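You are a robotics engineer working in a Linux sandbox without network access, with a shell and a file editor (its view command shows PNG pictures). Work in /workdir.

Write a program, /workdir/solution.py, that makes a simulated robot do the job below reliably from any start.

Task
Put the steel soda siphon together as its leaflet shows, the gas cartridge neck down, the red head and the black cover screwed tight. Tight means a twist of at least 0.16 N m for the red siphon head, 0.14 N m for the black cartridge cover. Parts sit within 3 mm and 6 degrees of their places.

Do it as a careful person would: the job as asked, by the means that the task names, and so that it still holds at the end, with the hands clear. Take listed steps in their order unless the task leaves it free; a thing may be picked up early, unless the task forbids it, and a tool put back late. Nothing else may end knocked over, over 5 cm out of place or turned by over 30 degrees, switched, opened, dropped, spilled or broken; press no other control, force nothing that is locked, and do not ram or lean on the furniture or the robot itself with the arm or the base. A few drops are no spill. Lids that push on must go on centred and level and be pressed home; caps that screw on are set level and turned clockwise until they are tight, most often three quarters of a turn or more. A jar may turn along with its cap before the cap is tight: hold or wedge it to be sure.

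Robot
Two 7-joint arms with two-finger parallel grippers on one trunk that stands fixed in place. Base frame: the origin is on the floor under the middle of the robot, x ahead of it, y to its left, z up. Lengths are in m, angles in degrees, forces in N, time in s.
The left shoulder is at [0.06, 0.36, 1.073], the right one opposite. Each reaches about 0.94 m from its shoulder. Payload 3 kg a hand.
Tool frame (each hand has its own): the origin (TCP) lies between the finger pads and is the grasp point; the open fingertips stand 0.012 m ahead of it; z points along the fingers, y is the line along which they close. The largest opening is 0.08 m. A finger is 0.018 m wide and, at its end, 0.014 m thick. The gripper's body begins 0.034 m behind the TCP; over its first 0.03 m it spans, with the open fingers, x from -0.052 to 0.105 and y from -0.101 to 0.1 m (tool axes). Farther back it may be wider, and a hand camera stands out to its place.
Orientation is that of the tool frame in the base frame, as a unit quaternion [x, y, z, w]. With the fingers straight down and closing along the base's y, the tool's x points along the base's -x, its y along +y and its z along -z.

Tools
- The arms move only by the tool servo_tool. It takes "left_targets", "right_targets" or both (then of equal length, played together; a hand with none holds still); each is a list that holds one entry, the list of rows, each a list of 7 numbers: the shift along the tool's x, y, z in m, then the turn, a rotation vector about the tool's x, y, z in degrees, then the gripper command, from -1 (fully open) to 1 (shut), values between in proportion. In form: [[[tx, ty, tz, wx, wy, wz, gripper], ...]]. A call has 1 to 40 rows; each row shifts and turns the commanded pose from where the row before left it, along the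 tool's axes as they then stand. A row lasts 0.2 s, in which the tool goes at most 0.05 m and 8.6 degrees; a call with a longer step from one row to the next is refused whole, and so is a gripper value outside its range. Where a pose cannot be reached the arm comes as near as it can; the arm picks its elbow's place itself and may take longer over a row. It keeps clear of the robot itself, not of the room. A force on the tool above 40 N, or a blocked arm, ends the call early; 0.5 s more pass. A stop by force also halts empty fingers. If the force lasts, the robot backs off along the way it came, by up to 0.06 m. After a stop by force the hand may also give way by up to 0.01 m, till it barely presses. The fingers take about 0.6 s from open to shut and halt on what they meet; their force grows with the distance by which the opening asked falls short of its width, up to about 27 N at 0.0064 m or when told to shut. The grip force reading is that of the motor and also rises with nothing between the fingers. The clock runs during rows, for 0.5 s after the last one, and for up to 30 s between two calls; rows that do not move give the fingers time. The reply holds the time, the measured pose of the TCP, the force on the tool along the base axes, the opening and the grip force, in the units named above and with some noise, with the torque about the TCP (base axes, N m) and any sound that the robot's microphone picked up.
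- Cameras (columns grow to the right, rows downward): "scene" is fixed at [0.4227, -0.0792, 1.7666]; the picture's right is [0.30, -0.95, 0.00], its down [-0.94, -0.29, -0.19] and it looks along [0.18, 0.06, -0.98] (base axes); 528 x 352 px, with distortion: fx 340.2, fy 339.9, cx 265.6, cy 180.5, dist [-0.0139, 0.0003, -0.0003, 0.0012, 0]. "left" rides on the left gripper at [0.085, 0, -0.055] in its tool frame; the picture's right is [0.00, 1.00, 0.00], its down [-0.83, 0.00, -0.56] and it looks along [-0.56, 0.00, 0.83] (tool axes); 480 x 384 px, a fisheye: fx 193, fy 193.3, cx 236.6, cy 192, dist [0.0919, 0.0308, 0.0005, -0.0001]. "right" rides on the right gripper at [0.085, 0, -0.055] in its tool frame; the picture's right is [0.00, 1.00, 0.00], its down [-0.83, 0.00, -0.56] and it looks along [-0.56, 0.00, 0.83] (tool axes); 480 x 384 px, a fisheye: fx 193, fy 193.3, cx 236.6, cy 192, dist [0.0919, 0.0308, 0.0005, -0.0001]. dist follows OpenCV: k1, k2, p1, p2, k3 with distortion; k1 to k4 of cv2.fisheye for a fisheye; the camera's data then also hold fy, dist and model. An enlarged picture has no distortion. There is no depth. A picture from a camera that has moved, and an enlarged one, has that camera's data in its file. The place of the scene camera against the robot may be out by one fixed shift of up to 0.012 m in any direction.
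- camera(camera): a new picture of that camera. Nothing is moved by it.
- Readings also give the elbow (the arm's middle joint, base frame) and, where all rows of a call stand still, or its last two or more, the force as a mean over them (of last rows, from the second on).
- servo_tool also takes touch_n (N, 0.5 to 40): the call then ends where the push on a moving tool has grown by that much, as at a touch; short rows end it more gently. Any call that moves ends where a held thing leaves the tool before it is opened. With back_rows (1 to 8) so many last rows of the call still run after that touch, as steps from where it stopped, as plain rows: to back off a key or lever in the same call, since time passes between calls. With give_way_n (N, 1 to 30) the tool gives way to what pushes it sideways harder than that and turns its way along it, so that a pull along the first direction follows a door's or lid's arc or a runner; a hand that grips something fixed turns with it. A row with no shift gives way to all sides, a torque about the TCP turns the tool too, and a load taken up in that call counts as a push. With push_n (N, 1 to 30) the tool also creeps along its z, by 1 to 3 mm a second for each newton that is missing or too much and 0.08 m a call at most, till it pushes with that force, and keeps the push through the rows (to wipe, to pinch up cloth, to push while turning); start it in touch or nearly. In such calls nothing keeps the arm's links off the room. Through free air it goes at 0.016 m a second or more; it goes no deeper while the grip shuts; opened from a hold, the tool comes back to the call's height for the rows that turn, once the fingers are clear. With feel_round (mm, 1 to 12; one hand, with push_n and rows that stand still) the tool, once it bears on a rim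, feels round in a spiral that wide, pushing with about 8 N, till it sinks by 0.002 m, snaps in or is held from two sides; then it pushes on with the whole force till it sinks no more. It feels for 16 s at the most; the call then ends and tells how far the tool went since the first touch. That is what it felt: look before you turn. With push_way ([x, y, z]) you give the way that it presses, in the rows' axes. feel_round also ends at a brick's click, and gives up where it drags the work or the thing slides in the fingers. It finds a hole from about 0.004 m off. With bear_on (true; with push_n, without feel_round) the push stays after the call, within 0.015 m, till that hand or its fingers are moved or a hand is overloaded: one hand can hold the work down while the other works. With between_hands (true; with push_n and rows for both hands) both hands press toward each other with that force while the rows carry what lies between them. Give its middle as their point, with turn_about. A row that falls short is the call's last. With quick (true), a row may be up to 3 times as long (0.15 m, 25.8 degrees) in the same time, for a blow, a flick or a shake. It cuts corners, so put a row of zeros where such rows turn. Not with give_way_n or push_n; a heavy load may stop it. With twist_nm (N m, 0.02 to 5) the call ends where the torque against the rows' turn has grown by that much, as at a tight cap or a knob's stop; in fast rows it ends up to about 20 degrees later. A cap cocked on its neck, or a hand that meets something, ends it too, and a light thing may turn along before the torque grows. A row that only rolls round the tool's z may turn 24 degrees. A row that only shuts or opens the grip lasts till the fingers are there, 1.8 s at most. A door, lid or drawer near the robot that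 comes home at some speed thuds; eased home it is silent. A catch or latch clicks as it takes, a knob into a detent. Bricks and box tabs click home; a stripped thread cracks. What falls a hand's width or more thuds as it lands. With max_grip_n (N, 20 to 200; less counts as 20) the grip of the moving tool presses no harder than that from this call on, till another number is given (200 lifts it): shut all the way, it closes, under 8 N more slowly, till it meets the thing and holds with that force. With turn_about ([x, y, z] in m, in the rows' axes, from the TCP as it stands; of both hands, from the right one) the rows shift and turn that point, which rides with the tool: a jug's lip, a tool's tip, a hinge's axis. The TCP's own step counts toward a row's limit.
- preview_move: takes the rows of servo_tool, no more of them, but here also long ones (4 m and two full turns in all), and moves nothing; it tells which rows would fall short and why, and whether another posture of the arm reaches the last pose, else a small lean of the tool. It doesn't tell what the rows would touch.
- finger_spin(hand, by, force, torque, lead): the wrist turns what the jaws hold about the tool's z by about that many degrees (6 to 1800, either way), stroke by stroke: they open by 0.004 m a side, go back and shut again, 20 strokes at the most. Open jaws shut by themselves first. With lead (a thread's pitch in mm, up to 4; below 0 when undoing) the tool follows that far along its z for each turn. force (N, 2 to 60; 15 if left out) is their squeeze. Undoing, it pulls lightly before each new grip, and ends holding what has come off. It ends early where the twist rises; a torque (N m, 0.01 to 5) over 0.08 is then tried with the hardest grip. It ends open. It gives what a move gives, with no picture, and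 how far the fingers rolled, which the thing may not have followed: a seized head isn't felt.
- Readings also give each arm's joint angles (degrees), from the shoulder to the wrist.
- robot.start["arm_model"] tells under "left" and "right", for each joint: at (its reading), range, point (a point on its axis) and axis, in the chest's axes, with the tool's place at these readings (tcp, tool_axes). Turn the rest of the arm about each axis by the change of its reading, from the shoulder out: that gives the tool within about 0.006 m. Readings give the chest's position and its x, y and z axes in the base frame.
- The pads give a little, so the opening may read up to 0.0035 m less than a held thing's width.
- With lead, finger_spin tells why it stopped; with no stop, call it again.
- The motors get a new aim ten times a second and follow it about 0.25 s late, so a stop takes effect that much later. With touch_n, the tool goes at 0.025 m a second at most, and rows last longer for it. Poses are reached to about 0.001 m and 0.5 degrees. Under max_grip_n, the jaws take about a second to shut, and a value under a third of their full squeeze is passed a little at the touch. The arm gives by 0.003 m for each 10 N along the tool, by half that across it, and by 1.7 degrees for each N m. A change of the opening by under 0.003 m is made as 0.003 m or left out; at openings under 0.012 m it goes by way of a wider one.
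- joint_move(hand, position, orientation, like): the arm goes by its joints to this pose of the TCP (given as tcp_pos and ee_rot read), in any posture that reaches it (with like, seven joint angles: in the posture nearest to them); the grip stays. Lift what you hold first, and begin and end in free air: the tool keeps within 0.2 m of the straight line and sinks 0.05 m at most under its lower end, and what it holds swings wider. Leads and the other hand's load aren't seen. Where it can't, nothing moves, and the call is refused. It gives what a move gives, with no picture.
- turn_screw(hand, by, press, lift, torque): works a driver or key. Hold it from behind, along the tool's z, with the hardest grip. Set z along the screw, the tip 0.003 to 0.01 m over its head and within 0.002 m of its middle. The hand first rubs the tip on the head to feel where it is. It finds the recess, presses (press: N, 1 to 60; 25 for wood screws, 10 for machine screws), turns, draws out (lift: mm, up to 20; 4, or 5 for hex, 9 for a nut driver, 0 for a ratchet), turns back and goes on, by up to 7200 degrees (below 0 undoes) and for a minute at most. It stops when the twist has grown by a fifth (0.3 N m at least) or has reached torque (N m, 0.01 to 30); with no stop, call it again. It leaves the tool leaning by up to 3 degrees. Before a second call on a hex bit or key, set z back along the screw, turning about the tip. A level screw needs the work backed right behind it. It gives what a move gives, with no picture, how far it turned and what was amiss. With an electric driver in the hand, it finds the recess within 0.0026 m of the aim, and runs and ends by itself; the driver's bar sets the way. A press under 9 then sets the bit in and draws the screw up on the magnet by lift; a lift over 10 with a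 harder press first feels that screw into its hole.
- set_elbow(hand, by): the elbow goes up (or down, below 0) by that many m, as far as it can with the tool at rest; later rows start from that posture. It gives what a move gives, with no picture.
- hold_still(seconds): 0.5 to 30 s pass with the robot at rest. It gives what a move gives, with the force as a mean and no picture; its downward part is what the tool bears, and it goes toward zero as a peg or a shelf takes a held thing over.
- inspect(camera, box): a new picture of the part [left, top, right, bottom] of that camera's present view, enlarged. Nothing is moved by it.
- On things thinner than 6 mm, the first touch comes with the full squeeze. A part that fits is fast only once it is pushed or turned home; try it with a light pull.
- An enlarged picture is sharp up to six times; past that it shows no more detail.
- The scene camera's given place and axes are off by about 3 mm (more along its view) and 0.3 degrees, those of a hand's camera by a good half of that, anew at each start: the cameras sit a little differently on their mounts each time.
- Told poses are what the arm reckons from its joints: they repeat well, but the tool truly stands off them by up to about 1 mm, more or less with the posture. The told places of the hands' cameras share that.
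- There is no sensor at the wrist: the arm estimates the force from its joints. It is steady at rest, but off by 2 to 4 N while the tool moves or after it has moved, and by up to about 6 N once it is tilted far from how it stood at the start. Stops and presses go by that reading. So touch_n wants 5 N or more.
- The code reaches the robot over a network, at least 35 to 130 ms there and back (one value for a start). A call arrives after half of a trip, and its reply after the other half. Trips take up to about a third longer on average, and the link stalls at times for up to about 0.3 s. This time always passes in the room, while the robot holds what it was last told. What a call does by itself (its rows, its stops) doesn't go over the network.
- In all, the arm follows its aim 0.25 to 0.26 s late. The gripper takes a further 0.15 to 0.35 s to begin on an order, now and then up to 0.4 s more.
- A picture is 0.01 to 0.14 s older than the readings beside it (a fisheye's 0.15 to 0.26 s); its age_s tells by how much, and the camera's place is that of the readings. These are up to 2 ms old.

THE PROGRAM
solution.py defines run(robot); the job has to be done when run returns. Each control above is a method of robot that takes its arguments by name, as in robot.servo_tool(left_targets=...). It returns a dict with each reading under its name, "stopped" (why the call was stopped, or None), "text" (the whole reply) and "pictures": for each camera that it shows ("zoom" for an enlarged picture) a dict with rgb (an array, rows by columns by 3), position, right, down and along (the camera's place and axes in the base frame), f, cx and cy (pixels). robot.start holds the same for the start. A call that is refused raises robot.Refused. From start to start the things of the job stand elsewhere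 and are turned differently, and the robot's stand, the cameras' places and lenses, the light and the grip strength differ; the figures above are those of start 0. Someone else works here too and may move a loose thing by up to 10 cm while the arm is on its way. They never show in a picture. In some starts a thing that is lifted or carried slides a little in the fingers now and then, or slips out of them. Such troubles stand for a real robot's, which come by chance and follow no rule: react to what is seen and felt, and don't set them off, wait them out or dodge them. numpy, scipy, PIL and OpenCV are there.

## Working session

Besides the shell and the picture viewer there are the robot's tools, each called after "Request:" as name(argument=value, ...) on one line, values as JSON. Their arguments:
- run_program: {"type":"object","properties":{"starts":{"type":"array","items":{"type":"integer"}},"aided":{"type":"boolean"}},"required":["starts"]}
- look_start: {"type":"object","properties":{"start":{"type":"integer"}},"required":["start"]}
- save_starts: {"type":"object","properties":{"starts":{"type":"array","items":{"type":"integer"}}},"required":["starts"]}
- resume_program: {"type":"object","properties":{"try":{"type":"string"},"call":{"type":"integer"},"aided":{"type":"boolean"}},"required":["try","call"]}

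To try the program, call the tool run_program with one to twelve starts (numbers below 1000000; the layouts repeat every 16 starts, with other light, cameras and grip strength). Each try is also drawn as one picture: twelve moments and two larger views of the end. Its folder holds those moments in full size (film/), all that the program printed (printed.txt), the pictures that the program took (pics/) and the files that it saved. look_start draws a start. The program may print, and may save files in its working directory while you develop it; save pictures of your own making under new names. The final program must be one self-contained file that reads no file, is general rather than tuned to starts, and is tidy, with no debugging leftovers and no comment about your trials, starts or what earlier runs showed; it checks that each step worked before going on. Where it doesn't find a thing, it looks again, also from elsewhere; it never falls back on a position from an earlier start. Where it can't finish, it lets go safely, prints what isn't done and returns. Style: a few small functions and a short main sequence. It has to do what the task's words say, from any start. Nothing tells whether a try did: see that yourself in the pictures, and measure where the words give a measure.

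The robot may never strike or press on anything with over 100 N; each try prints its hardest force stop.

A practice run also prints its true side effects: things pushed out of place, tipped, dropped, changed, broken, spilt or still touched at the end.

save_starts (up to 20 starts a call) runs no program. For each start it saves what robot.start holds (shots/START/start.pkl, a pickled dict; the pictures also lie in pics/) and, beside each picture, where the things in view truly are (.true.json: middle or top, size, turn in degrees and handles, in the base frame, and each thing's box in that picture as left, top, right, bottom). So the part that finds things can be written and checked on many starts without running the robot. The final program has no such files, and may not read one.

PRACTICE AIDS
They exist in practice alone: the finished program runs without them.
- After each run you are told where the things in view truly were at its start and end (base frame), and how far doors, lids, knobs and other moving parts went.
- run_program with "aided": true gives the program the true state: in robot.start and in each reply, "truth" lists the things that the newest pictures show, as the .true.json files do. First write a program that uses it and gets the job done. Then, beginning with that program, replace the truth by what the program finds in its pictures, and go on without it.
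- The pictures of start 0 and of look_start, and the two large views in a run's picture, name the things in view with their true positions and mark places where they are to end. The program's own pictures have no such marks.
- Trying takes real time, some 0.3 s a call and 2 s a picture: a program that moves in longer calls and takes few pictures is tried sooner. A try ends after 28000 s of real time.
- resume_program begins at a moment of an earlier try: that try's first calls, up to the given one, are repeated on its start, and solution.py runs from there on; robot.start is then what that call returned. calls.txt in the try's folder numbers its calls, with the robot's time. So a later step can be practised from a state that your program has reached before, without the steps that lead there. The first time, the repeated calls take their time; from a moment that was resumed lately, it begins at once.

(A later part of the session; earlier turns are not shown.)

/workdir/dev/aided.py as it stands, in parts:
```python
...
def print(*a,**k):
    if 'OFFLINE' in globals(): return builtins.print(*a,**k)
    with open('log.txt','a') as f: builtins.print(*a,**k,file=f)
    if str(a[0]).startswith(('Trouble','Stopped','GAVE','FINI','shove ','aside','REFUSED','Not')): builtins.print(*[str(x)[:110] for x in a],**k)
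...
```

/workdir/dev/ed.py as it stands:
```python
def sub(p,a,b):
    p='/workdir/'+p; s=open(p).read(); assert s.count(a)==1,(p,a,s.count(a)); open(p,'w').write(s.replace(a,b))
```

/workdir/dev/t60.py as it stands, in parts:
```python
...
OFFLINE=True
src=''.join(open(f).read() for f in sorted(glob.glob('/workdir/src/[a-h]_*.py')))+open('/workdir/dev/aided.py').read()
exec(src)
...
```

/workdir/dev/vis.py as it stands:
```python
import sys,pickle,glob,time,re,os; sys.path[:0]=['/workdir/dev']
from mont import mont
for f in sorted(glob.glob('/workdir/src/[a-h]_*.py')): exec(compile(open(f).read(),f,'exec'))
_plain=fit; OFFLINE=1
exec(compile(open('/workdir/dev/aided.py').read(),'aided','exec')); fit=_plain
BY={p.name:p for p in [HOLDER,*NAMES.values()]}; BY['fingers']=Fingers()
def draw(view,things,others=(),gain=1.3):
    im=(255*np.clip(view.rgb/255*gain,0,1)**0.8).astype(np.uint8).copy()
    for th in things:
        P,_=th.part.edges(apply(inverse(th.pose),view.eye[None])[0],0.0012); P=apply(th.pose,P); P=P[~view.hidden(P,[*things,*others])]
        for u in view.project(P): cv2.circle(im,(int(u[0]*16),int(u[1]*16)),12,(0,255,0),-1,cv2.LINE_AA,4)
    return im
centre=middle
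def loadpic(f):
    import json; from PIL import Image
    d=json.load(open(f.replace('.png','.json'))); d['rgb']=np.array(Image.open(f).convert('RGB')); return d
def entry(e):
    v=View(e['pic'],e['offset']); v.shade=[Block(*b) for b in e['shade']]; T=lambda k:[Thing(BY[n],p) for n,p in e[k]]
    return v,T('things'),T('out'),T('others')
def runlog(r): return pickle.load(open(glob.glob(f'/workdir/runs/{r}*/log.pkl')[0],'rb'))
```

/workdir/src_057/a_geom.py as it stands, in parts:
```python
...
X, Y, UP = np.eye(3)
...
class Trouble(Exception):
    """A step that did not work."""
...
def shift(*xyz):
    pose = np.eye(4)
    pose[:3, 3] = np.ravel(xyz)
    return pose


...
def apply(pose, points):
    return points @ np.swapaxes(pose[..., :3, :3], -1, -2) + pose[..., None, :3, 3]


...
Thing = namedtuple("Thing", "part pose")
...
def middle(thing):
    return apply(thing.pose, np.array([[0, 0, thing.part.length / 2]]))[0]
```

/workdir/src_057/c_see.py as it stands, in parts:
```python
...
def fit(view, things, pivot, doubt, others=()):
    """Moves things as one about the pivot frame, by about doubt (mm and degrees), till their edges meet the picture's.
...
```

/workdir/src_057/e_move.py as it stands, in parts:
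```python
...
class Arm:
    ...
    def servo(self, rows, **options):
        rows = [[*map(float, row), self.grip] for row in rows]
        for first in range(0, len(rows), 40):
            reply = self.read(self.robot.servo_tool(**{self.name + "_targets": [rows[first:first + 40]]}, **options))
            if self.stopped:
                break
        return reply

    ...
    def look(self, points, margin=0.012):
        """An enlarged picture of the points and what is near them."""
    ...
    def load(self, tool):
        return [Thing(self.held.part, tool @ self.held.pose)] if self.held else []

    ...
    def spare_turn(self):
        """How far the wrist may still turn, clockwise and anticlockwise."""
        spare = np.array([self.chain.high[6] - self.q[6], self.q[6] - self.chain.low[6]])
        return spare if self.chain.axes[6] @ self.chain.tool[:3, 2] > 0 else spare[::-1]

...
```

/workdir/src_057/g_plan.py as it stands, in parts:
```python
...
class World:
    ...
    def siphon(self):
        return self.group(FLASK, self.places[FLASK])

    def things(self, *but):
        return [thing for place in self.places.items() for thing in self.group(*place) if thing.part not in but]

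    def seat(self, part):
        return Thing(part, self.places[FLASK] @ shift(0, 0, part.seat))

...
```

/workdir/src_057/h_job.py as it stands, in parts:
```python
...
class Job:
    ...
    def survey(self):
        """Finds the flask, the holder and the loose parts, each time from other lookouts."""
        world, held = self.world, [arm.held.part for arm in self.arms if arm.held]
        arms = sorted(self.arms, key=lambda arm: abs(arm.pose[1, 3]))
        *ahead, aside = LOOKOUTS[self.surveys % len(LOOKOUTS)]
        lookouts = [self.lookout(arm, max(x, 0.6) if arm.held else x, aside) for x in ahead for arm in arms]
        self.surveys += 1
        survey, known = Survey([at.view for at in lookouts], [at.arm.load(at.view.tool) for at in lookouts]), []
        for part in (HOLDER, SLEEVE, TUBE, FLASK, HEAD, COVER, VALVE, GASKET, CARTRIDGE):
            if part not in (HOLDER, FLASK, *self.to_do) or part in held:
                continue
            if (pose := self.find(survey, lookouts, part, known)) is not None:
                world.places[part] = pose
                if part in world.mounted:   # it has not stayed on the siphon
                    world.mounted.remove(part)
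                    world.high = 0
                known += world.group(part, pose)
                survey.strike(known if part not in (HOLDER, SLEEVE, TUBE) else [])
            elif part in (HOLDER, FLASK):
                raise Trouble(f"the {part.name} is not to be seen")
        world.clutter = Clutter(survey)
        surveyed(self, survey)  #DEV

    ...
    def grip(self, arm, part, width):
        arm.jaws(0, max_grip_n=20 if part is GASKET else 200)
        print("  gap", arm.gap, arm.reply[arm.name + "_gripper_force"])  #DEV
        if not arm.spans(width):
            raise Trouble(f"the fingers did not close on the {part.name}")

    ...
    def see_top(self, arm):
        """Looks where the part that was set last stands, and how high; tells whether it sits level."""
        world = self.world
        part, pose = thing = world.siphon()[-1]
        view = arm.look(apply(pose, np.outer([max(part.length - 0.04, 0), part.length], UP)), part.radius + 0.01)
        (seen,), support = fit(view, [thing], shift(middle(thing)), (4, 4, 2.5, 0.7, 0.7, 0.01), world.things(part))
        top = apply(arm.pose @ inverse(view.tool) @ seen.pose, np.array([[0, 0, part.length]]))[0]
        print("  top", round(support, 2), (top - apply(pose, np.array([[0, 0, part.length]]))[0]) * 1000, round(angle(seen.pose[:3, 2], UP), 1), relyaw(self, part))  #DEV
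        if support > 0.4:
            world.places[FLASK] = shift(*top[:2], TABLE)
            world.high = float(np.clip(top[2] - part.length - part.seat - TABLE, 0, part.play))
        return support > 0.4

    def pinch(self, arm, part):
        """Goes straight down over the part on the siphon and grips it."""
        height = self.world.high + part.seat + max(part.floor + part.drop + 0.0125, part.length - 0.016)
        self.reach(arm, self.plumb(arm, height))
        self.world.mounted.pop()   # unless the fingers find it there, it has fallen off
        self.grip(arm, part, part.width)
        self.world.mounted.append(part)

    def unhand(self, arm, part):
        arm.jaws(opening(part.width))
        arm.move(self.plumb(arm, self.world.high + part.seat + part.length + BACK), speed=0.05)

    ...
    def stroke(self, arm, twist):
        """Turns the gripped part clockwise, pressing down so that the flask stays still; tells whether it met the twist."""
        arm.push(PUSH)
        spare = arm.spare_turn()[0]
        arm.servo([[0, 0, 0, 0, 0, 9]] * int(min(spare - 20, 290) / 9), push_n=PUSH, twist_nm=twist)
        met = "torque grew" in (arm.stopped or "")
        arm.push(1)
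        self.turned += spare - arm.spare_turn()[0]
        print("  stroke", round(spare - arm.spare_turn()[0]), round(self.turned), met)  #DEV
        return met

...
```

```bash
cd /workdir; cat dev/ed.py; cat > /tmp/e1.py <<'E'
import sys; sys.path.insert(0,'/workdir/dev')
from ed import sub
H='/workdir/src/h_job.py'; G='/workdir/src/g_plan.py'
sub(G,'''    def things(self, *but):''','''    def unmount(self):
        """Notes that the part that was set last is not on the siphon."""
        self.mounted.pop()
        self.high = 0

    def things(self, *but):''')
sub(H,'''                if part in world.mounted:   # it has not stayed on the siphon
                    world.mounted.remove(part)
                    world.high = 0
''','''                if part in world.mounted:
                    world.unmount()
''')
sub(H,'''        self.world.mounted.pop()   # unless the fingers find it there, it has fallen off
        self.grip(arm, part, part.width)
        self.world.mounted.append(part)
''','''        try:
            self.grip(arm, part, part.width)
        except Trouble:
            self.world.unmount()
            raise
''')
sub(H,'''                world.high = 0
                raise Trouble(f"the {world.mounted.pop().name} is not on the siphon")
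''','''                world.unmount()
                raise Trouble(f"the {part.name} is not on the siphon")
''')
sub(H,'''        part, pose = thing = world.siphon()[-1]
        view = arm.look(apply(pose, np.outer([max(part.length - 0.04, 0), part.length], UP)), part.radius + 0.01)
        (seen,), support = fit(view, [thing], shift(middle(thing)), (4, 4, 2.5, 0.7, 0.7, 0.01), world.things(part))
''','''        part, pose = world.siphon()[-1]
        view = arm.look(apply(pose, np.outer([max(part.length - 0.04, 0), part.length], UP)), part.radius + 0.01)
        for high in (world.high, 0, part.play):
            thing = Thing(part, shift(high * UP) @ world.seat(part).pose)
            (seen,), support = fit(view, [thing], shift(middle(thing)), (4, 4, 2.5, 0.7, 0.7, 0.01), world.things(part))
            if support > 0.4:
                break
''')
sub(H,'''        met = "torque grew" in (arm.stopped or "")
''','''        met = "torque grew" in (arm.stopped or "")
        tq = arm.reply[arm.name + "_torque"][2], arm.reply[arm.name + "_force"][2]  #DEV
''')
sub(H,'''round(self.turned), met)  #DEV''','''round(self.turned), met, twist, t0, tq, arm.reply[arm.name + "_torque"][2])  #DEV''')
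sub(H,'''        spare = arm.spare_turn()[0]
        arm.servo([[0, 0, 0, 0, 0, 9]]''','''        t0 = arm.reply[arm.name + "_torque"][2]  #DEV
        spare = arm.spare_turn()[0]
        arm.servo([[0, 0, 0, 0, 0, 9]]''')
E
python3 /tmp/e1.py; dev/dev.sh; cat dev/rel.py
```

```text
def sub(p,a,b):
    p='/workdir/'+p; s=open(p).read(); assert s.count(a)==1,(p,a,s.count(a)); open(p,'w').write(s.replace(a,b))
import sys,re,glob
for a in sys.argv[1:]:
  for f in sorted(glob.glob(f'/workdir/runs/{a}*/log.txt')):
    out=f.split('/')[-2]; last=None; st=None
    for l in open(f):
        if l.startswith('@set'): last=None; st=None; tot=0; out+=('\n   '+l.split()[2] if 'head' in l or 'cover' in l else '')
        if l.startswith('  stroke'): st=l.split()
        if m:=re.search(r'REL (\d+) base (-?\d+)',l):
            rel,base=int(m[1]),int(m[2])
            if last and st:
                d=(last[0]-rel+20)%360-20; tot+=d; out+=f" {st[1]}{'*'*(st[-1]=='True')}>{d}/{(last[1]-base+180)%360-180}"; st=None
            last=rel,base
        if l.startswith('@done') and ('head' in l or 'cover' in l): out+=f' ={tot}'
    print(out)Traceback (most recent call last):
  File "/tmp/e1.py", line 4, in <module>
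    sub(G,'''    def things(self, *but):''','''    def unmount(self):
    ~~~^^^^^^^^^^^^^^^^^^^^^^^^^^^^^^^^^^^^^^^^^^^^^^^^^^^^^^^^^^^^^^
            """Notes that the part that was set last is not on the siphon."""
            ^^^^^^^^^^^^^^^^^^^^^^^^^^^^^^^^^^^^^^^^^^^^^^^^^^^^^^^^^^^^^^^^^
    ...<2 lines>...
    
    
        def things(self, *but):''')
        ^^^^^^^^^^^^^^^^^^^^^^^^^^^
  File "/workdir/dev/ed.py", line 2, in sub
    p='/workdir/'+p; s=open(p).read(); assert s.count(a)==1,(p,a,s.count(a)); open(p,'w').write(s.replace(a,b))
                       ~~~~^^^
FileNotFoundError: [Errno 2] No such file or directory: '/workdir//workdir/src/g_plan.py'
```

```bash
cd /workdir; sed -i "s#H='/workdir/src/h_job.py'; G='/workdir/src/g_plan.py'#H='src/h_job.py'; G='src/g_plan.py'#" /tmp/e1.py; python3 /tmp/e1.py; sed -i "s/st\[-1\]=='True'/st[3]=='True'/" dev/rel.py; dev/dev.sh; grep -n "tq\|t0" solution.py | head
```

```text
1395:        t0 = arm.reply[arm.name + "_torque"][2]  #DEV
1399:        tq = arm.reply[arm.name + "_torque"][2], arm.reply[arm.name + "_force"][2]  #DEV
1402:        print("  stroke", round(spare - arm.spare_turn()[0]), round(self.turned), met, twist, t0, tq, arm.reply[arm.name + "_torque"][2])  #DEV
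```

Request:
run_program(starts=[112,116], aided=true)

```text
start 112: the program ran to its end; ended at 981 s after 766 calls; force stops 0; side effects: none; picture: runs/058_start112/film.png
truly, at the start (base frame, m): steel siphon flask middle [0.619, -0.069, 0.822], turned 106.0 degrees; white level sleeve middle [0.736, 0.046, 0.864], turned -88.0 degrees; blue riser tube middle [0.792, 0.048, 0.824], turned -88.0 degrees; siphon gasket middle [0.758, -0.229, 0.744], turned 133.0 degrees; brass gas valve middle [0.541, -0.176, 0.756], turned 177.0 degrees; gas cartridge middle [0.618, 0.142, 0.773], turned -106.0 degrees; red siphon head middle [0.788, -0.126, 0.76], turned 85.0 degrees; black cartridge cover middle [0.538, -0.056, 0.756], turned -92.0 degrees; empanada middle [0.597, 0.275, 0.759], turned -86.0 degrees; empanada middle [0.68, 0.275, 0.759], turned -93.0 degrees; baking tray middle [0.675, 0.275, 0.745], turned -90.0 degrees; tube holder middle [0.764, 0.047, 0.81], turned -88.0 degrees; empanada middle [0.763, 0.275, 0.759], turned -88.0 degrees; empanada box inner wall middle [0.675, 0.393, 0.741], turned to 0.0 degrees (shut 90.0, open 0.0); empanada box wall top middle [0.675, 0.418, 0.741], turned to -0.0 degrees (shut 90.0, open 0.0); empanada box left front ear middle [0.546, 0.442, 0.741], turned to -0.0 degrees (shut 90.0, open 0.0)
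truly, at the end (base frame, m): steel siphon flask middle [0.639, 0.01, 0.822], turned 106.0 degrees; white level sleeve middle [0.639, 0.011, 0.889], turned -113.0 degrees; blue riser tube middle [0.639, 0.011, 0.858], turned -116.0 degrees; siphon gasket middle [0.639, 0.01, 0.929], turned 123.0 degrees; brass gas valve middle [0.541, -0.176, 0.756], turned 177.0 degrees; gas cartridge middle [0.618, 0.142, 0.773], turned -106.0 degrees; red siphon head middle [0.788, -0.126, 0.76], turned 85.0 degrees; black cartridge cover middle [0.538, -0.056, 0.756], turned -92.0 degrees; empanada box left front ear middle [0.546, 0.442, 0.741], turned to -0.0 degrees (shut 90.0, open 0.0); empanada box left side middle [0.546, 0.543, 0.741], turned to 0.0 degrees (shut 90.0, open 0.0)
truly, parts that move: empanada box inner wall turns from 90 (shut) to 0 (open) degrees: 0 at the start, 0 to 0 on the way, 0 at the end; empanada box wall top turns from 90 (shut) to 0 (open) degrees: -0 at the start, -0 to -0 on the way, -0 at the end; empanada box left front ear turns from 90 (shut) to 0 (open) degrees: -0 at the start, -0 to -0 on the way, -0 at the end; empanada box front wall turns from 90 (shut) to 0 (open) degrees: -0 at the start, -0 to -0 on the way, -0 at the end; empanada box left side turns from 90 (shut) to 0 (open) degrees: 0 at the start, 0 to 0 on the way, 0 at the end; empanada box right front ear turns from 90 (shut) to 0 (open) degrees: -0 at the start, -0 to -0 on the way, -0 at the end
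Trouble: stopped in row 5 (right hand): the held thing left the tool; the commanded pose is now the measured one
Trouble: stopped in row 5 (right hand): the held thing left the tool; the commanded pose is now the measured one
Trouble: the gasket sits askew
Trouble: the gasket sits askew
Trouble: the gasket sits askew
Trouble: the gasket sits askew
Trouble: the gasket sits askew
Trouble: the gasket sits askew
Stopped: the gasket sits askew
Not done: the gasket is not in its place
Not done: the red head is not in its place
Not done: the brass valve is not in its place
Not done: the gas cartridge is not in its place
Not done: the black cover is not in its place
FINISHED

start 116: the program ran to its end; ended at 869 s after 704 calls; force stops 0; side effects: none; picture: runs/058_start116/film.png
truly, at the start (base frame, m): steel siphon flask middle [0.758, -0.093, 0.822], turned -93.0 degrees; white level sleeve middle [0.69, 0.036, 0.864], turned -61.0 degrees; blue riser tube middle [0.739, 0.062, 0.824], turned -61.0 degrees; siphon gasket middle [0.568, 0.03, 0.744], turned 82.0 degrees; brass gas valve middle [0.872, 0.007, 0.756], turned -16.0 degrees; gas cartridge middle [0.561, -0.055, 0.773], turned 160.0 degrees; red siphon head middle [0.609, -0.143, 0.76], turned -93.0 degrees; black cartridge cover middle [0.797, -0.175, 0.756], turned 177.0 degrees; empanada middle [0.647, 0.225, 0.759], turned -86.0 degrees; cartridge holder middle [0.705, -0.215, 0.753], turned -90.0 degrees; empanada middle [0.73, 0.225, 0.759], turned -93.0 degrees; empanada box left front ear middle [0.596, 0.392, 0.741], turned to -0.0 degrees (shut 90.0, open 0.0); baking tray middle [0.725, 0.225, 0.745], turned -90.0 degrees; tube holder middle [0.714, 0.049,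 0.81], turned -61.0 degrees; empanada box inner wall middle [0.725, 0.343, 0.741], turned to 0.0 degrees (shut 90.0, open 0.0); empanada box wall top middle [0.725, 0.368, 0.741], turned to -0.0 degrees (shut 90.0, open 0.0)
truly, at the end (base frame, m): steel siphon flask middle [0.616, -0.251, 0.822], turned -93.0 degrees; white level sleeve middle [0.616, -0.25, 0.889], turned -66.0 degrees; blue riser tube middle [0.616, -0.251, 0.858], turned -61.0 degrees; siphon gasket middle [0.723, -0.174, 0.754], turned 91.0 degrees; brass gas valve middle [0.872, 0.007, 0.756], turned -16.0 degrees; gas cartridge middle [0.561, -0.055, 0.773], turned 160.0 degrees; red siphon head middle [0.609, -0.143, 0.76], turned -93.0 degrees; black cartridge cover middle [0.797, -0.175, 0.756], turned 177.0 degrees; empanada box left front ear middle [0.596, 0.392, 0.741], turned to -0.0 degrees (shut 90.0, open 0.0); empanada box left side middle [0.596, 0.493, 0.741], turned to 0.0 degrees (shut 90.0, open 0.0)
truly, parts that move: empanada box left front ear turns from 90 (shut) to 0 (open) degrees: -0 at the start, -0 to -0 on the way, -0 at the end; empanada box inner wall turns from 90 (shut) to 0 (open) degrees: 0 at the start, 0 to 0 on the way, 0 at the end; empanada box wall top turns from 90 (shut) to 0 (open) degrees: -0 at the start, -0 to -0 on the way, -0 at the end; empanada box front wall turns from 90 (shut) to 0 (open) degrees: -0 at the start, -0 to -0 on the way, -0 at the end; empanada box left side turns from 90 (shut) to 0 (open) degrees: 0 at the start, 0 to 0 on the way, 0 at the end
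Trouble: stopped in row 6 (right hand): the held thing left the tool; the commanded pose is now the measured one
Trouble: the gasket is not on the siphon
Trouble: the fingers did not close on the gasket
Trouble: the gasket is not on the siphon
Trouble: the gasket is not on the siphon
Trouble: the fingers did not close on the gasket
Trouble: the gasket is not on the siphon
Trouble: the fingers did not close on the gasket
Stopped: the fingers did not close on the gasket
Not done: the gasket is not in its place
Not done: the red head is not in its place
Not done: the brass valve is not in its place
Not done: the gas cartridge is not in its place
Not done: the black cover is not in its place
FINISHED
```

```bash
cd /workdir; grep -v "^  find\|^@\|getaway" runs/058_start112/log.txt | cut -c1-170 | sed -n 20,100p
```

```text
  close 0.85 [-1.62  0.5   0.  ]
  gap 0.0115 43.0
  load [0.76 0.75 0.77 0.76 0.75 0.75 0.43] 0.3 [-0.04 -0.39  0.96]
  vantage [0. 0. 0. 0.] 1.17
  siphon 0.55 [ 0.72 -0.36 -0.75]
  load [0.7  0.7  0.67 0.63 0.61 0.4  0.44] 0.1 [ 0.19  0.04 -0.19]
  set at -0.7 [-0.62 -0.45] False
  top 0.81 [-0.6   0.11 -0.28] 0.2 
  press 15 -0.0 [-3.9, 0.9, 14.8]
   TRUE flask [0.639, 0.01, 0.822] yaw 106.0 tilt 0; r tube [0.639, 0.01, 0.858] yaw -134.0 tilt 0;
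fetch gasket right lean -45 3.83
  close 0.81 [-1.1   0.49  0.  ]
  gap 0.0226 20.9
STOP 168 servo_tool stopped in row 5 (right hand): the held thing left the tool; the commanded pose is now the measured one
Trouble: stopped in row 5 (right hand): the held thing left the tool; the commanded pose is now the measured one
SURVEY errors  flask 2/0 asket 2/0 valve 1/0 ridge 1/0  head 4/0 cover 0/0 holder 2
fetch gasket right lean -45 4.08
  close 0.84 [-0.93 -0.13  0.  ]
  gap 0.0236 16.4
STOP 233 servo_tool stopped in row 5 (right hand): the held thing left the tool; the commanded pose is now the measured one
Trouble: stopped in row 5 (right hand): the held thing left the tool; the commanded pose is now the measured one
SURVEY errors  flask 1/0 asket 1/0 valve 2/0 ridge 1/0  head 3/0 cover 1/1 holder 2
fetch gasket right lean -30 4.41
  close 0.76 [0.02 0.02 0.  ]
  gap 0.022 17.6
  load [0.46 0.42 0.43 0.42 0.42 0.25 0.35] 0.2 [ 0.83 -0.1  -0.77]
  vantage [ 0.   -0.04  0.   20.  ] 0.77
  siphon 0.48 [ 0.82 -0.43 -0.15]
  load [0.45 0.48 0.35 0.29 0.37 0.29 0.18] 0.4 [0.54 0.16 1.71]
  set at 12.2 [-0.01 -0.01] True
  top 0.27 [ 0.48 -1.27 -4.21] 0.8 
  siphon 0.39 [ 1.55 -0.13 -0.04]
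  gap 0.0264 25.3
  gap 0.0279 23.0
  top 0.3 [ 0.83 -0.63 -2.63] 0.6 
Trouble: the gasket sits askew
SURVEY errors  flask 3/0 valve 1/0 ridge 1/0  head 3/0 cover 1/0 holder 2
  top 0.34 [-1.61 -1.68 -2.  ] 0.7 
  siphon 0.34 [-0.73 -0.29  0.45]
  gap 0.0242 16.2
  gap 0.0264 26.0
  top 0.33 [-1.06 -1.23 -2.51] 0.6 
Trouble: the gasket sits askew
SURVEY errors  flask 1/0 valve 1/0 ridge 0/0  head 3/0 cover 0/0 holder 1
  top 0.32 [-0.69 -0.7  -2.35] 0.6 
  siphon 0.33 [ 0.62 -0.8   0.32]
  gap 0.0285 21.9
  gap 0.0279 22.2
  top 0.32 [-0.01 -0.83 -2.11] 1.0 
Trouble: the gasket sits askew
SURVEY errors  flask 3/0 valve 1/0 ridge 1/0  head 4/0 cover 0/0 holder 2
  top 0.29 [-2.67 -0.89 -2.22] 0.6 
  siphon 0.31 [-1.36 -0.88  0.41]
  gap 0.0279 23.5
  gap 0.0282 22.6
  top 0.29 [-0.18 -0.39 -2.37] 0.6 
Trouble: the gasket sits askew
SURVEY errors  flask 2/0 valve 2/0 ridge 1/0  head 3/0 cover 0/1 holder 4
  top 0.3 [-1.51 -0.49 -3.59] 0.5 
  siphon 0.36 [-1.39  1.02 -0.51]
  gap 0.0282 22.9
  gap 0.0273 22.8
  top 0.31 [ 1.33 -1.74 -3.29] 0.4 
Trouble: the gasket sits askew
SURVEY errors  flask 3/0 valve 1/0 ridge 1/0  head 3/0 cover 0/0 holder 2
  top 0.32 [-0.95 -1.34 -1.78] 0.6 
  siphon 0.34 [-1.24 -0.71 -0.04]
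  gap 0.0242 17.8
  gap 0.0285 22.1
  top 0.33 [ 0.71 -1.06 -2.28] 0.5 
Trouble: the gasket sits askew
Stopped: the gasket sits askew
Not done: the gasket is not in its place
Not done: the red head is not in its place
Not done: the brass valve is not in its place
Not done: the gas cartridge is not in its place
Not done: the black cover is not in its place
FINISHED
```

```bash
cd /workdir; grep -v "^@" runs/058_start116/log.txt | cut -c1-170 | sed -n 14,110p; cat src/f_survey.py
```

```text
  siphon 0.74 [0.45 2.52 0.26]
  gap 0.0307 29.9
  shoves flask now 20.8 best [21.88] 69
fetch white sleeve right lean 0 2.14
  close 0.83 [-0.06 -0.05  0.  ]
  gap 0.0287 30.3
  getaway [0.69 0.04 0.88] [0.   0.   0.09 0.   0.   0.09 0.   0.   0.09] 9.5 9.5
  load [0.74 0.75 0.73 0.75 0.75 0.74 0.26] 0.6 [ 0.47 -0.09 -0.98]
  vantage [0.04 0.04 0.   0.  ] 0.85
  siphon 0.74 [ 0.68  1.   -0.1 ]
  load [0.77 0.77 0.77 0.77 0.76 0.77 0.32] 0.1 [ 0.17 -0.01 -0.13]
  set at 0.1 [0.05 0.07] True
  top 0.72 [ 0.25 -0.08  0.02] 0.1 
  press 15 0.3 [-4.4, -3.9, 16.3]
   TRUE flask [0.616, -0.251, 0.822] yaw -93.0 tilt 0; sleeve [0.616, -0.25, 0.889] yaw -66.0 tilt 0;
  shoves flask now 20.0 best [20.83] 65
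fetch blue riser tube left lean 30 1.89
  close 0.82 [-0.44 -0.33  0.  ]
  gap 0.0116 29.9
  getaway [0.74 0.06 0.84] [0.   0.   0.17 0.   0.   0.17 0.   0.   0.17] 10.2 10.2
  load [0.54 0.56 0.55 0.56 0.56 0.55 0.5 ] 0.2 [-1.17  0.2   0.18]
  vantage [0. 0. 0. 0.] 1.31
  siphon 0.51 [0.36 0.09 0.36]
  load [0.57 0.58 0.56 0.56 0.56 0.57 0.59] 0.0 [ 0.31 -0.19 -0.3 ]
  set at -0.2 [ 0.26 -0.45] False
  top 0.84 [-0.52  1.04 -0.31] 0.1 
  press 15 -0.1 [-3.9, -0.5, 16.2]
   TRUE flask [0.616, -0.251, 0.822] yaw -93.0 tilt 0; r tube [0.616, -0.249, 0.858] yaw -61.0 tilt 0;
  shoves flask now 19.4 best [20.07] 65
fetch gasket right lean -45 3.98
  close 0.78 [-0.06  0.05  0.  ]
  gap 0.0232 16.3
  getaway [0.57 0.03 0.76] [0.   0.   0.03 0.1  0.06 0.03 0.1  0.06 0.2 ] 23.8 11.9
  load [0.47 0.49 0.47 0.14 0.5  0.1  0.2 ] 0.2 [-0.41  0.17 -0.4 ]
  vantage [ 0.04  0.04  0.   40.  ] 0.77
STOP 190 servo_tool stopped in row 6 (right hand): the held thing left the tool; the commanded pose is now the measured one
SOUND 190 heard: thud
Trouble: stopped in row 6 (right hand): the held thing left the tool; the commanded pose is now the measured one
  find flask False [ 0.62 -0.26] 0.68
  find red head True [ 0.64 -0.15] 0.66
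  find black cover True [ 0.84 -0.18] 0.66
  find brass valve False [0.87 0.01] 0.83
  find gasket False [ 0.73 -0.18] 0.31
  find gasket False [ 0.57 -0.07] 0.21
  find gasket False [ 0.51 -0.22] 0.21
  find gas cartridge False [ 0.56 -0.06] 0.54
SURVEY errors  flask 5/0 valve 1/0 ridge 0/0  head 2/0 cover 1/1 holder 1
  top 0.53 [-2.39  6.36 -7.39] 0.2 
  press 15 -7.6 [-5.8, -0.3, 13.4]
Trouble: the gasket is not on the siphon
  find flask False [ 0.62 -0.25] 0.68
  find red head True [ 0.64 -0.15] 0.68
  find black cover True [ 0.84 -0.18] 0.78
  find brass valve False [0.87 0.01] 0.77
  find gasket False [ 0.73 -0.18] 0.24
  find gasket False [ 0.49 -0.26] 0.3
  find gasket False [ 0.48 -0.31] 0.27
  find gasket False [ 1.02 -0.35] 0.31
  find gas cartridge False [ 0.56 -0.05] 0.68
SURVEY errors  flask 4/0 valve 1/0 ridge 1/0  head 3/0 cover 2/1 holder 3
  top 0.11 [-6.28  1.85 11.43] 0.3 
  siphon 0.37 [-1.36  5.02  0.18]
  gap 0.0122 17.3
Trouble: the fingers did not close on the gasket
  find flask False [ 0.62 -0.25] 0.68
  find red head True [ 0.64 -0.15] 0.65
  find black cover True [ 0.84 -0.18] 0.69
  find brass valve False [0.87 0.01] 0.75
  find gasket False [ 0.73 -0.17] 0.34
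  find gasket False [ 0.49 -0.23] 0.24
  find gasket False [0.51 0.17] 0.15
  find gas cartridge False [ 0.56 -0.05] 0.72
SURVEY errors  flask 4/0 valve 1/0 ridge 1/0  head 2/0 cover 3/0 holder 1
  top 0.61 [-1.07  6.13 -7.86] 0.1 
  press 15 -7.9 [-4.2, -0.5, 15.1]
Trouble: the gasket is not on the siphon
  find flask False [ 0.62 -0.25] 0.63
  find red head True [ 0.64 -0.15] 0.72
  find black cover True [ 0.84 -0.18] 0.66
  find brass valve False [0.87 0.01] 0.82
  find gasket False [ 0.73 -0.18] 0.32
  find gasket False [ 1.08 -0.35] 0.16
  find gasket False [ 1.12 -0.35] 0.24
  find gas cartridge False [ 0.56 -0.05] 0.56
SURVEY errors  flask 3/0 valve 1/0 ridge 1/0  head 3/0 cover 1/0 holder 1
  top 0.58 [ 0.74  5.47 -7.82] 0.2 
  press 15 -8.1 [-3.5, 0.6, 15.5]
Trouble: the gasket is not on the siphon
  find flask False [ 0.62 -0.25] 0.7
  find red head True [ 0.64 -0.15] 0.67
  find black cover True [ 0.84 -0.18] 0.71
  find brass valve False [0.87 0.01] 0.82
  find gasket False [ 0.73 -0.17] 0.3
  find gasket False [ 0.51 -0.22] 0.22
  find gas cartridge False [ 0.56 -0.05] 0.77
SURVEY errors  flask 4/0 valve 1/0 ridge 1/0  head 2/0 cover 1/1 holder 1
  top 0.11 [-0.37 -2.26 11.13] 0.1 


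# ---------------------------------------------------------------- finding things

CELL = 0.003
GRID = np.stack(np.meshgrid(np.arange(0.42, 1.12, CELL), np.arange(-0.45, 0.5, CELL), TABLE, indexing="ij"), -1)[:, :, 0]
TINTS = np.float32([[1 / 3, 1 / 3, 1 / 3], [0.895, -0.005, -0.89], [0.665, -1.115, 0.45]])
COLOURS = {   # the limits of brightness, warmth and redness, against those of the table
    "wood": ((-9, -0.1, -0.1), (0.6, 0.1, 0.1)),
    "orange": ((-0.5, 0.1, -0.1), (0.7, 0.45, 0.15)),
    "brass": ((-9, 0.27, -9), (9, 9, -0.06)),
    "red": ((-9, -9, 0.17), (9, 9, 9)),
    "blue": ((-9, -9, -9), (9, -0.65, 9)),
    "black": ((-9, -0.65, -0.15), (-0.1, -0.13, 0.15)),
    "steel": ((-0.2, -0.65, -0.15), (9, -0.13, 0.15)),
    "white": ((0.5, -0.65, -0.15), (9, -0.13, 0.15))}


def cells(points):
    return (points - GRID[0, 0])[..., :2] / CELL


def lookup(field, points):
    return ndimage.map_coordinates(field, cells(points).reshape(-1, 2).T, order=1, mode="nearest").reshape(points.shape[:-1])


def patches(mask, cells):
    """The mask without what is narrower than that many cells."""
    return ndimage.binary_opening(mask, np.ones((cells, cells)))


class Survey:
    """What several wide pictures of the table show together."""

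    def __init__(self, views, loads):
        self.views, self.tints, self.valid, self.counts = views, [], [], {}
        for view, load in zip(views, loads):
            tints = np.log(cv2.GaussianBlur(view.rgb, None, 0.6) + 8) @ TINTS.T
            self.tints.append(tints - np.median(sample(tints, view.project(GRID[55:145, 100:215])), (0, 1)))
            rows, columns = np.indices(tints.shape[:2])
            self.valid.append(np.float32((rows < 238) & (np.hypot(rows - view.lens["cy"], columns - view.lens["cx"]) < 228)))
            view.blank(self.valid[-1], load)
        wood = ndimage.gaussian_filter(self.share("wood", 0), 2)
        self.table = np.outer(*(np.maximum.accumulate((wood > 0.5).mean(axis) > 0.2) for axis in (1, 0)))
        covered = ndimage.binary_fill_holes(self.table & (wood < 0.4))
        self.leaflets = patches(covered & (GRID[..., 0] > 0.85), 21)
        contours, _ = cv2.findContours(np.uint8(self.table), cv2.RETR_EXTERNAL, cv2.CHAIN_APPROX_NONE)
        rim = GRID[tuple(contours[0][:, 0, ::-1].T)]
        self.backed = [cv2.fillPoly(0 * valid, [np.int32(view.project(rim))], 1) for view, valid in zip(views, self.valid)]
        self.free = ndimage.binary_dilation(self.table, iterations=10) & ~self.leaflets & ~patches(covered, 35)

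    def count(self, colour, height):
        """For each cell: how many pictures see this colour at that height over it, and how many see the place."""
        key = colour, round(height, 3)
        if key not in self.counts:
            masks = np.multiply(self.valid, self.backed) if colour == "steel" else self.valid   # the floor is grey, too
            images = [np.dstack([(cv2.inRange(tints, *COLOURS[colour]) > 0) * mask, mask])
                      for tints, mask in zip(self.tints, masks)]
            layers = [sample(image, view.project(GRID + height * UP)) for view, image in zip(self.views, images)]
            self.counts[key] = np.moveaxis(sum(layers), 2, 0)
        return self.counts[key]

    def share(self, colour, height):
        coloured, seen = self.count(colour, height)
        return coloured / (seen + 0.5)

    def strike(self, things):
        """Leaves out of the pictures what is known already."""
        self.counts = {}
        for view, valid in zip(self.views, self.valid):
            view.blank(valid, things)

    def match(self, marks, stance):
        """For each cell: how well the colours fill their places there, and end where they should."""
        around = np.dstack([*np.mgrid[-35:36, -35:36] * CELL, np.zeros((71, 71))])
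        score = 0
        for colour, mark in marks:
            height = (stance @ mark.pose)[2, 3]
            away = mark.distance(apply(inverse(stance), around + height * UP))
            inside, halo = away < 0.001, (away > 0.005) & (away < 0.014)
            score += cv2.filter2D(self.share(colour, height) ** 2, -1, inside / inside.sum() - 1.5 * halo / halo.sum())
        return score / len(marks) * (1.5 if stance[2, 3] > 0.05 else 1)

    def candidates(self, part, marks):
        """The likeliest upright and lying poses of the part, best first."""
        found = []
        for _, stances in itertools.groupby(part.stances(), lying):
            stances = list(stances)
            scores = np.array([self.match(marks, stance) for stance in stances])
            best = scores.max(0) * self.free
            for _ in range(4):
                cell = np.unravel_index(best.argmax(), best.shape)
                found.append((best[cell], shift(GRID[cell]) @ stances[scores[(..., *cell)].argmax()]))
                best[np.linalg.norm(GRID - GRID[cell], axis=2) < 0.03] = 0
        return [pose for score, pose in sorted(found, key=lambda candidate: -candidate[0]) if score > 0.05]


class Clutter:
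    """All else that stands on the table: low things, and the leaflets that lean back behind them."""

    def __init__(self, survey):
        wood, seen = survey.count("wood", 0.003)
        self.low = patches(survey.table & (ndimage.gaussian_filter(wood - 0.45 * seen, 1) < -0.2), 4)
        self.table, self.inland = survey.table, ndimage.distance_transform_edt(survey.table, CELL)
        self.heights = np.maximum(0.036 * self.low, np.minimum(2.2 * CELL * survey.leaflets.cumsum(0), 0.28))
        self.gaps = ndimage.distance_transform_edt(np.arange(0.002, 0.4, 2 * CELL) > self.heights[::2, ::2, None], 2 * CELL)

    def distance(self, points):
        at = np.moveaxis((points - GRID[0, 0]) / (2 * CELL), -1, 0)
        return ndimage.map_coordinates(self.gaps, at, order=1, mode="nearest")


def settle(views, things, doubt, others):
    """Fits resting things to the views, either end first; returns the first one's pose and the best view's support."""
    (part, pose), pivot = things[0], shift(middle(things[0]))
    flips = [turn(UP, 180)] if lying(pose) else [turn(X, 180)] if part in (VALVE, COVER) else []
    ends = [[Thing(t.part, pivot @ flip @ inverse(pivot) @ t.pose) for t in things] for flip in [np.eye(4), *flips]]
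    doubts = (doubt, doubt, 1, 0.5, 0.5, 1.5 * doubt * lying(pose))
    end, fits = max(((end, [fit(view, end, pivot, doubts, others) for view in views]) for end in ends),
                    key=lambda option: sum(support for seen, support in option[1]))
    seen, support = max(fits, key=lambda found: found[1])
    moved = inverse(pivot) @ seen[0].pose @ inverse(end[0].pose) @ pivot
    return pivot @ frame(moved[:3, 3] * [1, 1, 0], UP, moved[:3, 0]) @ inverse(pivot) @ end[0].pose, support
```

```bash
cd /workdir; cat dev/showfits.py; cat > /tmp/l.py <<'E'
import pickle,sys
L=pickle.load(open(f'/workdir/runs/{sys.argv[1]}/log.pkl','rb'))
print(' '.join(f"{i}:{e['things'][-1][0][-6:]}x{len(e['things'])}:{e['support']:.2f}" for i,e in enumerate(L) if e['things'][-1][0]=='gasket' and i<int(sys.argv[2])))
E
python3 /tmp/l.py 058_start112 220; python3 /tmp/l.py 058_start116 160
```

```text
from vis import *
L=runlog(sys.argv[1]); idx=[int(a) for a in sys.argv[2:]] or range(len(L)); ims=[]
for i in idx:
    v,th,out,oth=entry(L[i]); im=draw(v,out,oth); cv2.putText(im,f"{i} q={L[i]['support']:.2f}",(5,25),0,0.8,(255,255,0),2); ims.append(im)
n=len(ims); mont(ims,cols=4 if n<=12 else 6,size=480 if n<=8 else 400 if n<=12 else 320)
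20:gasketx1:0.75 21:gasketx1:0.86 59:gasketx1:0.81 74:gasketx1:0.83 75:gasketx1:0.77 78:gasketx1:0.84 93:gasketx1:0.89 94:gasketx1:0.78 97:gasketx1:0.76 98:gasketx1:0.46 99:gasketx1:0.42 100:gasketx1:0.43 101:gasketx1:0.42 102:gasketx1:0.42 103:gasketx1:0.25 104:gasketx1:0.35 106:gasketx1:0.45 107:gasketx1:0.48 108:gasketx1:0.35 109:gasketx1:0.29 110:gasketx1:0.37 111:gasketx1:0.29 112:gasketx1:0.18 113:gasketx1:0.30 114:gasketx1:0.25 115:gasketx1:0.27 116:gasketx4:0.39 117:gasketx1:0.32 118:gasketx1:0.26 119:gasketx1:0.30 120:gasketx4:0.59 121:gasketx4:0.58 134:gasketx1:0.13 135:gasketx1:0.21 136:gasketx1:0.13 137:gasketx1:0.21 138:gasketx1:0.30 139:gasketx1:0.27 140:gasketx1:0.00 141:gasketx1:0.12 144:gasketx1:0.34 145:gasketx1:0.33 146:gasketx1:0.34 147:gasketx4:0.34 148:gasketx1:0.32 149:gasketx1:0.19 150:gasketx1:0.33 151:gasketx4:0.55 152:gasketx4:0.55 165:gasketx1:0.09 166:gasketx1:0.22 167:gasketx1:0.09 168:gasketx1:0.28 169:gasketx1:0.09 170:gasketx1:0.19 171:gasketx1:0.13 172:gasketx1:0.31 175:gasketx1:0.33 176:gasketx1:0.24 177:gasketx1:0.32 178:gasketx4:0.33 179:gasketx1:0.31 180:gasketx1:0.22 181:gasketx1:0.32 182:gasketx4:0.57 183:gasketx4:0.56 196:gasketx1:0.13 197:gasketx1:0.34 198:gasketx1:0.09 199:gasketx1:0.20 200:gasketx1:0.11 201:gasketx1:0.28 202:gasketx1:0.18 203:gasketx1:0.17 206:gasketx1:0.29 207:gasketx1:0.30 208:gasketx1:0.29 209:gasketx4:0.31 210:gasketx1:0.30 211:gasketx1:0.21 212:gasketx1:0.29 213:gasketx4:0.57 214:gasketx4:0.56
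20:gasketx1:0.79 21:gasketx1:0.78 59:gasketx1:0.78 60:gasketx1:0.47 61:gasketx1:0.49 62:gasketx1:0.47 63:gasketx1:0.14 64:gasketx1:0.50 65:gasketx1:0.10 66:gasketx1:0.20 81:gasketx1:0.22 82:gasketx1:0.31 83:gasketx1:0.08 84:gasketx1:0.21 85:gasketx1:0.11 86:gasketx1:0.21 89:gasketx1:0.53 104:gasketx1:0.18 105:gasketx1:0.24 106:gasketx1:0.05 107:gasketx1:0.30 108:gasketx1:0.08 109:gasketx1:0.27 110:gasketx1:0.21 111:gasketx1:0.31 114:gasketx1:0.34 115:gasketx1:0.34 116:gasketx1:0.11 117:gasketx4:0.37 132:gasketx1:0.18 133:gasketx1:0.34 134:gasketx1:0.00 135:gasketx1:0.24 136:gasketx1:0.09 137:gasketx1:0.15 140:gasketx1:0.61 155:gasketx1:0.16 156:gasketx1:0.32 157:gasketx1:0.16 158:gasketx1:0.15 159:gasketx1:0.17
```

```bash
cd /workdir/dev; python3 showfits.py 058_start112 106 107 113 115 116 117 144 148 150 175 179 120; cp a.png b.png; python3 showfits.py 058_start116 81 82 89 104 105 132 133 140
```

```text
(no output)
```

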